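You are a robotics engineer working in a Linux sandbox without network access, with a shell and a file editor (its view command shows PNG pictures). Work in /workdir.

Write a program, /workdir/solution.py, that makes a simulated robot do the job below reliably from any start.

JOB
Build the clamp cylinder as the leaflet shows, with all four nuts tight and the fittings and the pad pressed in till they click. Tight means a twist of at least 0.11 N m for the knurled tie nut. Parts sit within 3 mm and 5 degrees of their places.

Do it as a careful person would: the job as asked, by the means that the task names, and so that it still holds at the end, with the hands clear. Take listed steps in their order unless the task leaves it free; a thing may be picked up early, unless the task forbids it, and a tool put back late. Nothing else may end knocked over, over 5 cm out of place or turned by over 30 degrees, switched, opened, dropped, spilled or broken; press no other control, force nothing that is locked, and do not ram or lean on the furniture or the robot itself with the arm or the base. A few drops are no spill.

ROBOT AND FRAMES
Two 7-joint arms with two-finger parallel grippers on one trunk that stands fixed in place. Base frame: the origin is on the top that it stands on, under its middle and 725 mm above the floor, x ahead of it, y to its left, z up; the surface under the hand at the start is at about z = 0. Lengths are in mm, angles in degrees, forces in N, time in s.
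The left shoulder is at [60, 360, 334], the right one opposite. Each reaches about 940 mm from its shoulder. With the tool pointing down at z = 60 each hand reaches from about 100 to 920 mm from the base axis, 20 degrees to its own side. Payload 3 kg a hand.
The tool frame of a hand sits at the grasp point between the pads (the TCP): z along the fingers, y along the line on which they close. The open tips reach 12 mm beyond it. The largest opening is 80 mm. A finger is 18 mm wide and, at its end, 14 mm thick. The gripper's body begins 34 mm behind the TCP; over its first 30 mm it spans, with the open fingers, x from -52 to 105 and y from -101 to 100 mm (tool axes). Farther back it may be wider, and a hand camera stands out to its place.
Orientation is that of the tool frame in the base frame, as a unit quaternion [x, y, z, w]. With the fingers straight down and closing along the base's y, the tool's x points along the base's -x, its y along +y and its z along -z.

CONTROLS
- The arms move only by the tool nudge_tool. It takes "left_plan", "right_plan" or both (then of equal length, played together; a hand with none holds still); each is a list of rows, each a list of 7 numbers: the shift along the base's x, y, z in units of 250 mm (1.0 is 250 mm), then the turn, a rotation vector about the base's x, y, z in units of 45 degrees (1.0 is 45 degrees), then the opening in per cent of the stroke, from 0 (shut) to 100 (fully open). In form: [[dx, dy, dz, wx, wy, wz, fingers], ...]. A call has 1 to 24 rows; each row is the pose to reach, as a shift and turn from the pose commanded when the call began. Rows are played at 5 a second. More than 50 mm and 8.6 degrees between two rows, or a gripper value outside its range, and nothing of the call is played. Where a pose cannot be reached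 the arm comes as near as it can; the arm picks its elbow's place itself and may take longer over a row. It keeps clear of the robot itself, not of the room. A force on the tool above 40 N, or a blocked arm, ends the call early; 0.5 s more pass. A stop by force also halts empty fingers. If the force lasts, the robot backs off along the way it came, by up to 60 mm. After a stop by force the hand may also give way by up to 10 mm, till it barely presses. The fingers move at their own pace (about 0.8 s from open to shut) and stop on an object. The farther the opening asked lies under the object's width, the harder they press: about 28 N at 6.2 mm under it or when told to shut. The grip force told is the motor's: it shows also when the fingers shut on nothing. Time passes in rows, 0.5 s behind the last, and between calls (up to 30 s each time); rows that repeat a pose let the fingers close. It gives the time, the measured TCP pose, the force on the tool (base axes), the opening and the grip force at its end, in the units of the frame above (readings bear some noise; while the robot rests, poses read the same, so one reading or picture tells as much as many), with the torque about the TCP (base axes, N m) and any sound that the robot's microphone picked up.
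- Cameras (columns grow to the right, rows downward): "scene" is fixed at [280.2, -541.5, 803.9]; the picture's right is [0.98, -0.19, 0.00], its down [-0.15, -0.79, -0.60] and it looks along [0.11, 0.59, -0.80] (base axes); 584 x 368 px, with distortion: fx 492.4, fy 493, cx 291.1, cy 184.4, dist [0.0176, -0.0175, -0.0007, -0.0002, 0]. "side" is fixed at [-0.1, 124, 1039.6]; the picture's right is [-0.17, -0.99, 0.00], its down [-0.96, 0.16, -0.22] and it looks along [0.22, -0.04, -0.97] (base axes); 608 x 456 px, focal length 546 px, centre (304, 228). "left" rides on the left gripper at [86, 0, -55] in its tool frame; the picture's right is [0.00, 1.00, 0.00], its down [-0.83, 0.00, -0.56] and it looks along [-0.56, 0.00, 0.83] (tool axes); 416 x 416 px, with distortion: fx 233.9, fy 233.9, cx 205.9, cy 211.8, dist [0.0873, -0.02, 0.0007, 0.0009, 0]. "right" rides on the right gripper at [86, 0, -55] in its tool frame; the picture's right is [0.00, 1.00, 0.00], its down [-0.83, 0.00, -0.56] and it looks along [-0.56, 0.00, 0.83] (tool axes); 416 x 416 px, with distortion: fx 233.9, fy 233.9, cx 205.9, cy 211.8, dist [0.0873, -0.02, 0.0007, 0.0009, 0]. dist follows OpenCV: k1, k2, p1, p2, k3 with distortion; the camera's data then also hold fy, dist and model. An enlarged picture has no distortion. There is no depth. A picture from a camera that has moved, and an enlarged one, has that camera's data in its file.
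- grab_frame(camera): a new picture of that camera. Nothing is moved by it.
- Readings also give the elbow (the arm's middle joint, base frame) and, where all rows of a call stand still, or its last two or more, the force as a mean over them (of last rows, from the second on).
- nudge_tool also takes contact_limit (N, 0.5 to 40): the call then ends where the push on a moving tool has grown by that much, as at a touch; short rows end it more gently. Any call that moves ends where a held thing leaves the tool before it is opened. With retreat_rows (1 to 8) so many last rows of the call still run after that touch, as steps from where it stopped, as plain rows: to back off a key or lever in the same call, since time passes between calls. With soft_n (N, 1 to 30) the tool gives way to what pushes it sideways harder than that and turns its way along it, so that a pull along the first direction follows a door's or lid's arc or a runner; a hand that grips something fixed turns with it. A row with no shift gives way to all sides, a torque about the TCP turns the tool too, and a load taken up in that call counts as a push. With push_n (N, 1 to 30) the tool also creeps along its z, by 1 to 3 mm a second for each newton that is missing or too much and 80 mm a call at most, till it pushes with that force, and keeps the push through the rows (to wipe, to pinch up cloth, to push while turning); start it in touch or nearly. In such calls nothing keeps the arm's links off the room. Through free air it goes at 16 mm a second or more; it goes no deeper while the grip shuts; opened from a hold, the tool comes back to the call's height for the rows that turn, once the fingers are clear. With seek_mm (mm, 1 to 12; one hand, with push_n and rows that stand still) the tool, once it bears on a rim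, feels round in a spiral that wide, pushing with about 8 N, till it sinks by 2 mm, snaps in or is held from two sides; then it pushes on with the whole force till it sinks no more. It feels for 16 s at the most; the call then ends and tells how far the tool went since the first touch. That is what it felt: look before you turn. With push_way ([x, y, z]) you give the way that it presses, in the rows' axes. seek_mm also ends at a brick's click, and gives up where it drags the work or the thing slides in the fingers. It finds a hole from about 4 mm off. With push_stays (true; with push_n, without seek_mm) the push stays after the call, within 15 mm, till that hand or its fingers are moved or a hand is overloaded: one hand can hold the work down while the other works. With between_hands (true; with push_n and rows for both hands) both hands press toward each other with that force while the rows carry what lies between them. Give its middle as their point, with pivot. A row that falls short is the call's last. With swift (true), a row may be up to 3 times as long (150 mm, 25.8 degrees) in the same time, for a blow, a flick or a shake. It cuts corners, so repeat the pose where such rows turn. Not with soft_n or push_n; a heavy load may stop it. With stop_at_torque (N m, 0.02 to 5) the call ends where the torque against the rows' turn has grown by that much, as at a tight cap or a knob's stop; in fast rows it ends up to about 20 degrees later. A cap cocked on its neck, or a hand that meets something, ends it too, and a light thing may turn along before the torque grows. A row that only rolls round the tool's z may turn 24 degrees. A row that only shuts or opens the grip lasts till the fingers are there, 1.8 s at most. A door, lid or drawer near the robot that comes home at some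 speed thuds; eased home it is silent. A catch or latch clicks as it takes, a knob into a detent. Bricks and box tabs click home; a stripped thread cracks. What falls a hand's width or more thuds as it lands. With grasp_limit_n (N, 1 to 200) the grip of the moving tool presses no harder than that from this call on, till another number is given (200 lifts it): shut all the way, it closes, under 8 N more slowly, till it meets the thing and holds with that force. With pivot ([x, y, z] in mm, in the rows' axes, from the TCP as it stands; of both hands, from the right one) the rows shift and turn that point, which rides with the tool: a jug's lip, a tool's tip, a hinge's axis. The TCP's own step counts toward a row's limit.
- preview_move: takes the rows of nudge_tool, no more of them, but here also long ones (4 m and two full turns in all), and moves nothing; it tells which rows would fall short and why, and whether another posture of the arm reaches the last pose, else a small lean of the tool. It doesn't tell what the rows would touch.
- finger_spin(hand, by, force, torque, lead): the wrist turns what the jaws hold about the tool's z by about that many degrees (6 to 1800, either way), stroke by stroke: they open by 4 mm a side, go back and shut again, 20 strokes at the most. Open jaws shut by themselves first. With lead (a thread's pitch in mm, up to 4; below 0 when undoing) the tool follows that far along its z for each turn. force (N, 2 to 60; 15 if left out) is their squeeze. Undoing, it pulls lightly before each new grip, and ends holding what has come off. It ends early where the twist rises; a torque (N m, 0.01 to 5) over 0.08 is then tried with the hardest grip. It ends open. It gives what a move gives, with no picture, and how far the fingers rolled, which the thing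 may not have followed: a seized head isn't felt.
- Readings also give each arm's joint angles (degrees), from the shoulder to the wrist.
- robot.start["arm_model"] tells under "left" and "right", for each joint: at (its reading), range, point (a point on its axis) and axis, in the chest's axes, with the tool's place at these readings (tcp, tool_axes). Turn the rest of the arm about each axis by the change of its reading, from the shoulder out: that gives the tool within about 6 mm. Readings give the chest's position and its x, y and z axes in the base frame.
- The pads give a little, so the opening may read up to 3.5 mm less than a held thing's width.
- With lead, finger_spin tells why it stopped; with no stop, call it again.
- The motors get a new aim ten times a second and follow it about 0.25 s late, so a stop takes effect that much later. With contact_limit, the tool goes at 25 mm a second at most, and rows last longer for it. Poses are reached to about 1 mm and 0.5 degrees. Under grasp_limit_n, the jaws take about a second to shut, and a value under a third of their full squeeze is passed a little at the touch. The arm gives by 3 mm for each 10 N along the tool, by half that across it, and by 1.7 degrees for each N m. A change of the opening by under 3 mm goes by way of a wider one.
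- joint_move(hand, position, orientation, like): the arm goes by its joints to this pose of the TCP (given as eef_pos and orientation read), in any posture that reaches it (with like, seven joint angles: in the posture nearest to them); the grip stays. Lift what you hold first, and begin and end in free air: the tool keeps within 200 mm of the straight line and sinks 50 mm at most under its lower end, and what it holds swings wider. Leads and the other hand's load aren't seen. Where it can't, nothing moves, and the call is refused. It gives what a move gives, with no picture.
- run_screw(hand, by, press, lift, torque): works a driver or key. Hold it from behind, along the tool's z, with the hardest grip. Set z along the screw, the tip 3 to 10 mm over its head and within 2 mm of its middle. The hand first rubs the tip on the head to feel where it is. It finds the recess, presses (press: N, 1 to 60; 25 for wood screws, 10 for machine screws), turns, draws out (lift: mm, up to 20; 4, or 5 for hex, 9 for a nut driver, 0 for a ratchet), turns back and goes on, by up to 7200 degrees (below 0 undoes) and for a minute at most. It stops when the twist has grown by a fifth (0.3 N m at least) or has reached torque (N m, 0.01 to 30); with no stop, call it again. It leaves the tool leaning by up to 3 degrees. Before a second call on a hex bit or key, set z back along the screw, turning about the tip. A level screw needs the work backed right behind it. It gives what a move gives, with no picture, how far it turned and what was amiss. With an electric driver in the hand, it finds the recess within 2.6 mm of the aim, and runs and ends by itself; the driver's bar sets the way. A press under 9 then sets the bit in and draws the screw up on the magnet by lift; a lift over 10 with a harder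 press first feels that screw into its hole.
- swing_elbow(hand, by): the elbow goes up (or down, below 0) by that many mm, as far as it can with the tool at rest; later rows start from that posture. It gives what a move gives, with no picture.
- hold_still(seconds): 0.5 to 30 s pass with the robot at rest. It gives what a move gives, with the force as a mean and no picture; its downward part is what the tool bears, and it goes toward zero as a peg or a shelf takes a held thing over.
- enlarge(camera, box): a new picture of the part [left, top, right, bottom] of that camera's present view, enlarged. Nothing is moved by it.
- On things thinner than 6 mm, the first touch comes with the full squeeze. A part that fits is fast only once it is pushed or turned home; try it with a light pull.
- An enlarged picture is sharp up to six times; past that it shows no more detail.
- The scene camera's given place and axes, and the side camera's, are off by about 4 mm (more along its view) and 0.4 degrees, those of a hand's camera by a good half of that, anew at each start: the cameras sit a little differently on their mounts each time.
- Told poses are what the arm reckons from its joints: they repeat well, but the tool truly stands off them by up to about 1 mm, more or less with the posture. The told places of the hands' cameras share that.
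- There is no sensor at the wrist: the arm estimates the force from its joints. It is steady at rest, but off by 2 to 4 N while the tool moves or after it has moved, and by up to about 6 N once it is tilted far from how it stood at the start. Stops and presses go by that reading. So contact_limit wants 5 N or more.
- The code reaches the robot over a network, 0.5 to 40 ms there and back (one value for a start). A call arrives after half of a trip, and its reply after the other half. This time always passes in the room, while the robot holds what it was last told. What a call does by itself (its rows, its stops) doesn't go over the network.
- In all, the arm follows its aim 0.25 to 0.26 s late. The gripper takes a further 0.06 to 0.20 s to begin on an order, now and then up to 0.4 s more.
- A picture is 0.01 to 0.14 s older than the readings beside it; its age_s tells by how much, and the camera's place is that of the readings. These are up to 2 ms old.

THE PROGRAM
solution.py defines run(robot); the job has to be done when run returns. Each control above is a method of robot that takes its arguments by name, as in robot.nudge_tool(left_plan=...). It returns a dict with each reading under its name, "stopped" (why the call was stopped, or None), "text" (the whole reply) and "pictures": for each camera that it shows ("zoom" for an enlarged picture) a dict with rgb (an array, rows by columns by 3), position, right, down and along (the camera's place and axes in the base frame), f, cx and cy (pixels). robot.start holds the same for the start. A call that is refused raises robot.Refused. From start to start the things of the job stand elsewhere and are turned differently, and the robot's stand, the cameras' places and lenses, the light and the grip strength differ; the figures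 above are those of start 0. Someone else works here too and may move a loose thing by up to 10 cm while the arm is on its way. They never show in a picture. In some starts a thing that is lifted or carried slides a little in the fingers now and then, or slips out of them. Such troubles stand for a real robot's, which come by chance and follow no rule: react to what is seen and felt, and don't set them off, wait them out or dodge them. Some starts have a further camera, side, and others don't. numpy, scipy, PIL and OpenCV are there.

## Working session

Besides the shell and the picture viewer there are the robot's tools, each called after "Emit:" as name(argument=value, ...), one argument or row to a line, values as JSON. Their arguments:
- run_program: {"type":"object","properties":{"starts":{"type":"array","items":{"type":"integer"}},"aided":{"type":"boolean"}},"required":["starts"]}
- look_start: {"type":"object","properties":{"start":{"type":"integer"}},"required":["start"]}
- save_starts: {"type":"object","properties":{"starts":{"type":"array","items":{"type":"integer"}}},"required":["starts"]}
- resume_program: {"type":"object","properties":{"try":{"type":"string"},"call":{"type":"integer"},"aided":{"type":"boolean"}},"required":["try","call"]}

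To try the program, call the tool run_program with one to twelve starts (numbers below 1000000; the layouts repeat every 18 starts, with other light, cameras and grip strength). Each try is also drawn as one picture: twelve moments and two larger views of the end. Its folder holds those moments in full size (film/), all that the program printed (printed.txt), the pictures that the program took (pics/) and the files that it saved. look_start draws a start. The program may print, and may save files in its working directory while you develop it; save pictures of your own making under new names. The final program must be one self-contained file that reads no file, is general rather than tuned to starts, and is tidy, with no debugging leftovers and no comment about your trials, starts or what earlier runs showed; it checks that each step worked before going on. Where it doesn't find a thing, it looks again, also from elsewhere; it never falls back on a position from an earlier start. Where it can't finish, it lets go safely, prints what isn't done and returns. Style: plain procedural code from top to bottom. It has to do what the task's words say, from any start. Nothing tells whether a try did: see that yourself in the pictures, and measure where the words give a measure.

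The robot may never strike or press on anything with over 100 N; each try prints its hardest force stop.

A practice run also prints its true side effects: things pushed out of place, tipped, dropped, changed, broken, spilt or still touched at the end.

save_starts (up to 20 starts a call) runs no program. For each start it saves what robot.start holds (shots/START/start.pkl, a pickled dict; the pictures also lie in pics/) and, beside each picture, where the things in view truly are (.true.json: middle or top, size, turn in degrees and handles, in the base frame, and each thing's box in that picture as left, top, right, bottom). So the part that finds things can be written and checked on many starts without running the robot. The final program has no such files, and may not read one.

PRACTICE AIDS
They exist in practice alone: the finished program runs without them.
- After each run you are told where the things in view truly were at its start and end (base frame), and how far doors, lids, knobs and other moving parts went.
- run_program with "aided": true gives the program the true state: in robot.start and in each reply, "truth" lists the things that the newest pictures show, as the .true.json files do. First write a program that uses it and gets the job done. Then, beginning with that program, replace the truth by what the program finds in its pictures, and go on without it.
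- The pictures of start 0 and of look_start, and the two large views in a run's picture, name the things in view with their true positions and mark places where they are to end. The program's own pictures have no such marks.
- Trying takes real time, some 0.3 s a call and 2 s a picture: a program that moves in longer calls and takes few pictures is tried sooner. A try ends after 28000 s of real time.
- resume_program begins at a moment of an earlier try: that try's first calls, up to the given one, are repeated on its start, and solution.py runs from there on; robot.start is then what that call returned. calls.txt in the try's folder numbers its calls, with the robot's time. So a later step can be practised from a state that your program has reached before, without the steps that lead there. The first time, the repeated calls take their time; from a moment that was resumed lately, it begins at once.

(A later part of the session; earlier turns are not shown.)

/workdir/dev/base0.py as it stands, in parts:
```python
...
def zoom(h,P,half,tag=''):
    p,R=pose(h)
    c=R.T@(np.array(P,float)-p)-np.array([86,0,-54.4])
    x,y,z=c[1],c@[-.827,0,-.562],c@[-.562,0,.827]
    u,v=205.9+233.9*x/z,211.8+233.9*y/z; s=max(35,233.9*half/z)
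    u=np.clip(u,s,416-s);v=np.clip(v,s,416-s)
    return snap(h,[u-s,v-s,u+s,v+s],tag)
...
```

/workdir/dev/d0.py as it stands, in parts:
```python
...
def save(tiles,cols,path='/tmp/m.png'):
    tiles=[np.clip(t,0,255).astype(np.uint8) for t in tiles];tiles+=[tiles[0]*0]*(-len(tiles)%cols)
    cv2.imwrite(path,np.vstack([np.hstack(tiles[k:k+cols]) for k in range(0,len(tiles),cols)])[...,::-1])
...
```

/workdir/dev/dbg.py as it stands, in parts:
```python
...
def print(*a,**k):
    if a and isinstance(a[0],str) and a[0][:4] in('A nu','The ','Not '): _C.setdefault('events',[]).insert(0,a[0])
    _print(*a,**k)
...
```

View /workdir/dev/m204.png

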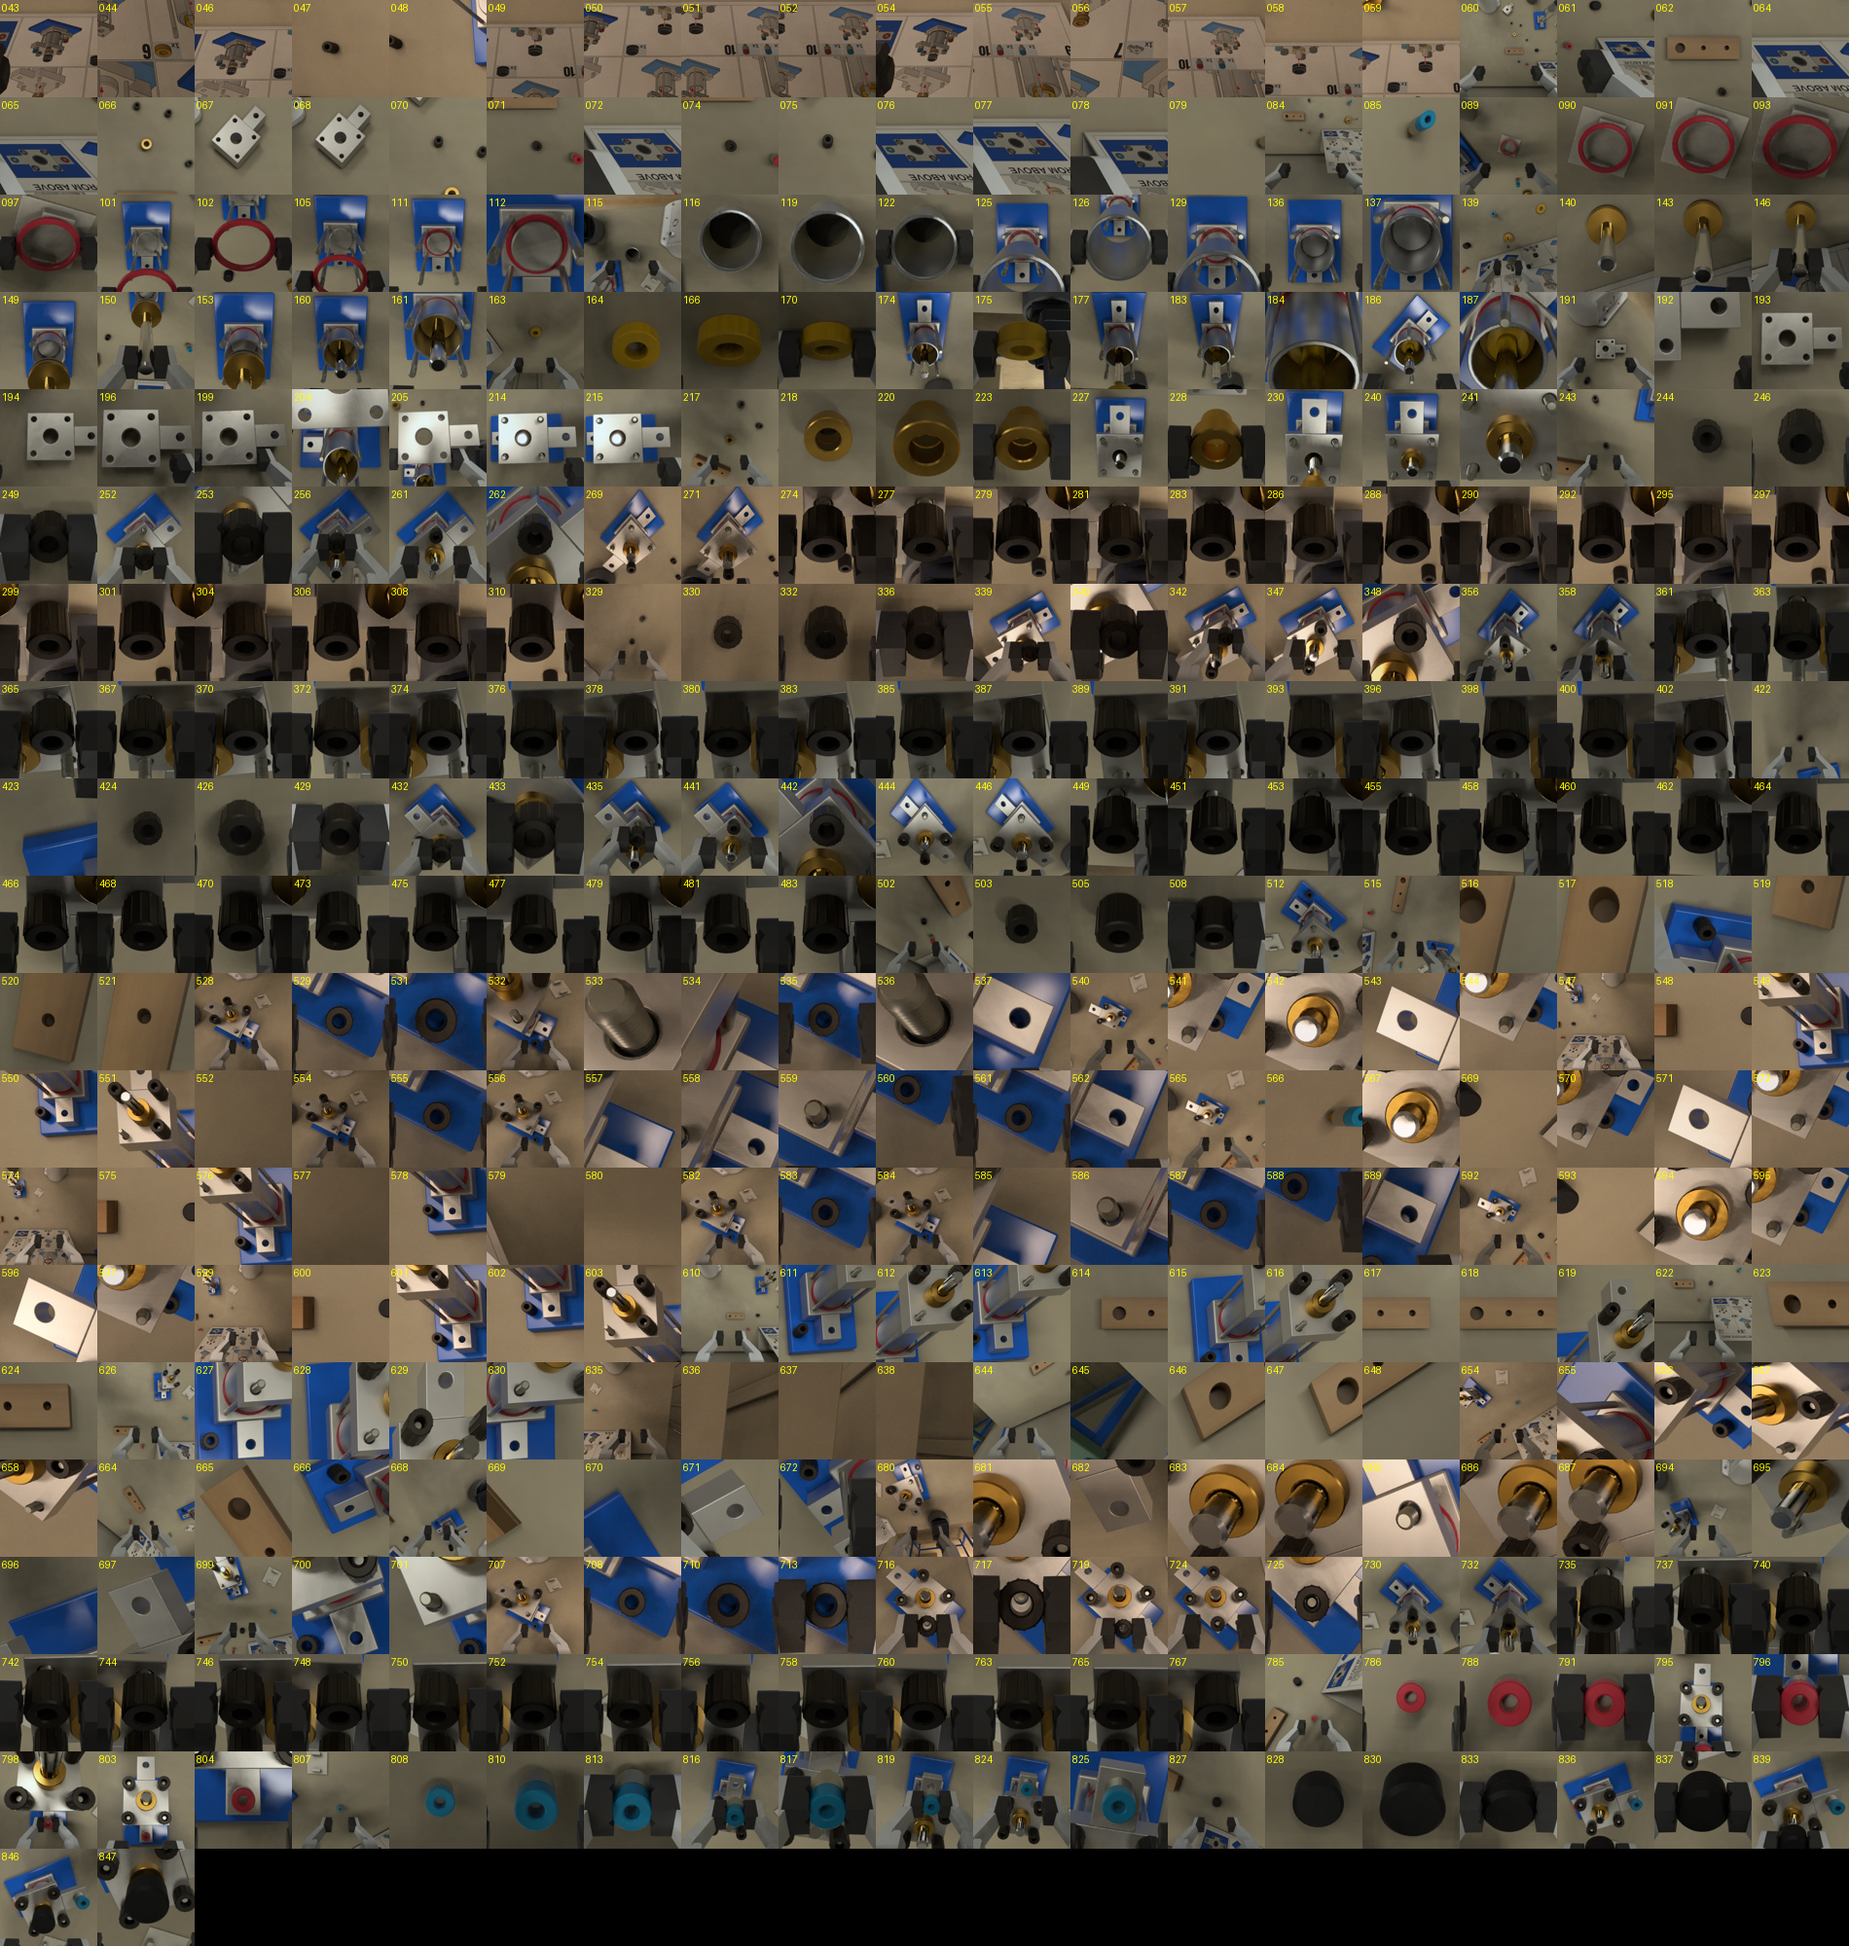

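```bash
cd /workdir; cat > /tmp/m.py <<'E'
from PIL import Image,ImageDraw
import glob,json,numpy as np
R=[(202,196,224),(203,50,78),(203,170,190),(203,205,228),(205,140,168),(205,203,214),(205,620,636),(206,145,162),(206,555,572),(207,546,594),(208,208,234),(208,566,614),(210,52,100),(210,195,236)]
S=100;C=19;rows=[]
for s,a,b in R:
    fs=[f for f in sorted(glob.glob('/workdir/runs/053_start%d/pics/*zoom.png'%s)) if a<=int(f.split('/')[-1][:3])<=b]
    for k in range(0,len(fs),C): rows.append((s,fs[k:k+C]))
W=Image.new('RGB',(S*C,S*len(rows)))
for r,(s,fs) in enumerate(rows):
  for i,f in enumerate(fs):
    im=Image.open(f).convert('RGB');im.thumbnail((S,S));ImageDraw.Draw(im).text((2,2),'%d:'%s+f.split('/')[-1][:3],fill='yellow');W.paste(im,(S*i,S*r))
W.save('/workdir/dev/m053.png');print(W.size)
E
python3 /tmp/m.py
```

```text
(1900, 1700)
```

View /workdir/dev/m053.png

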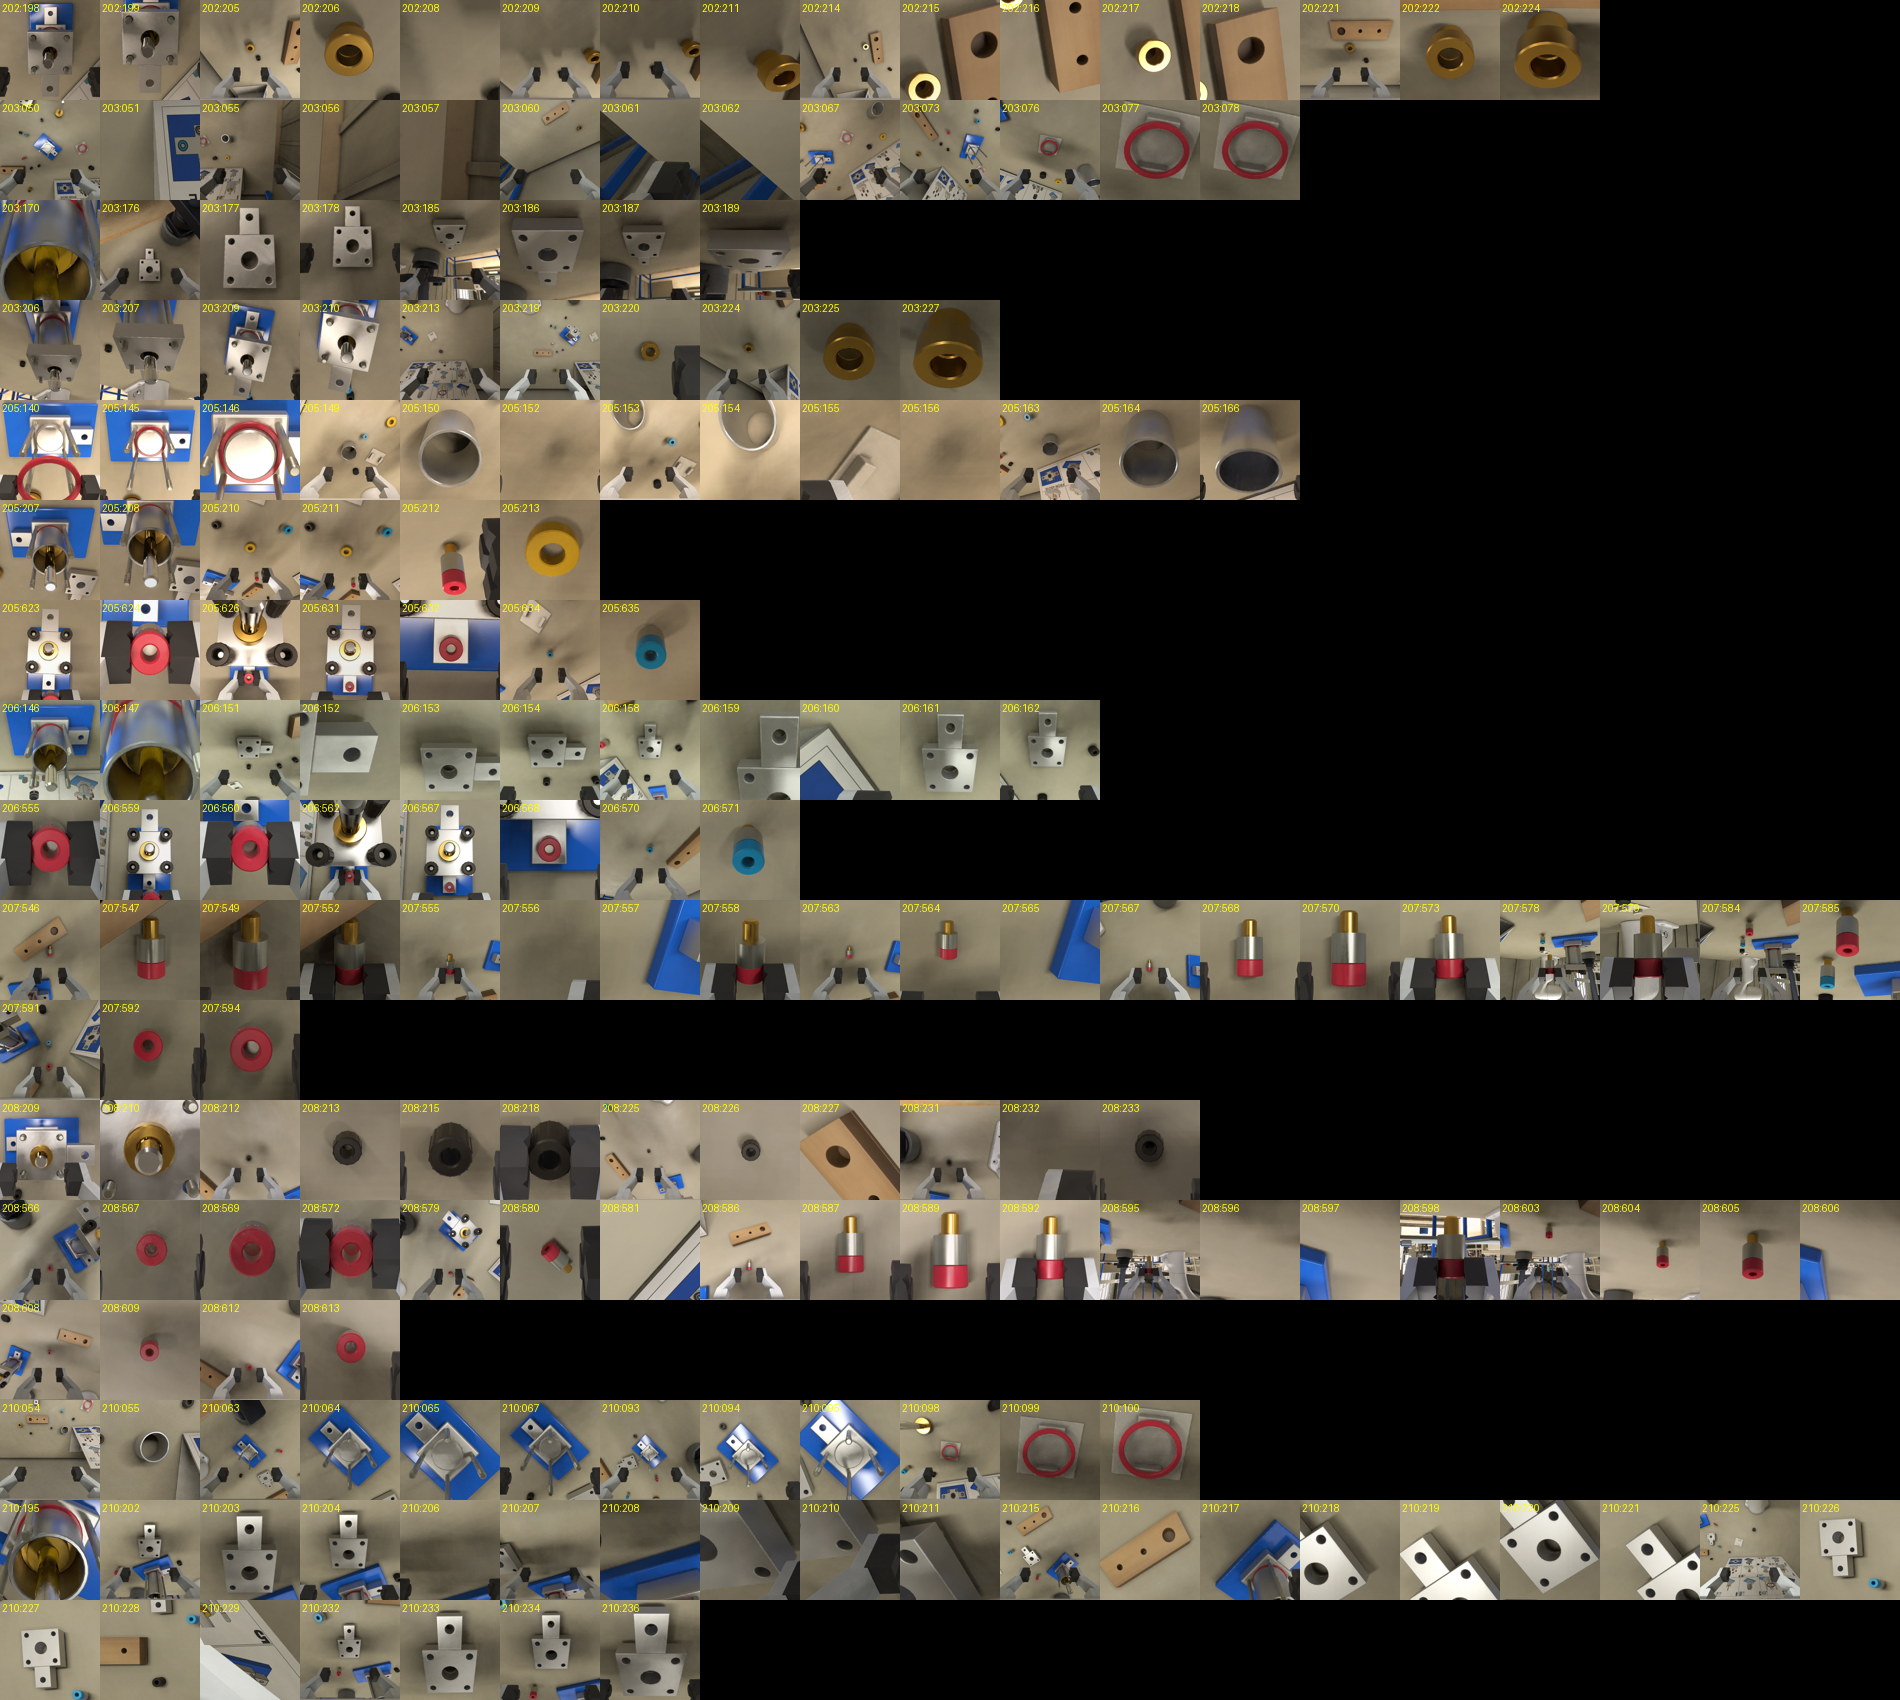

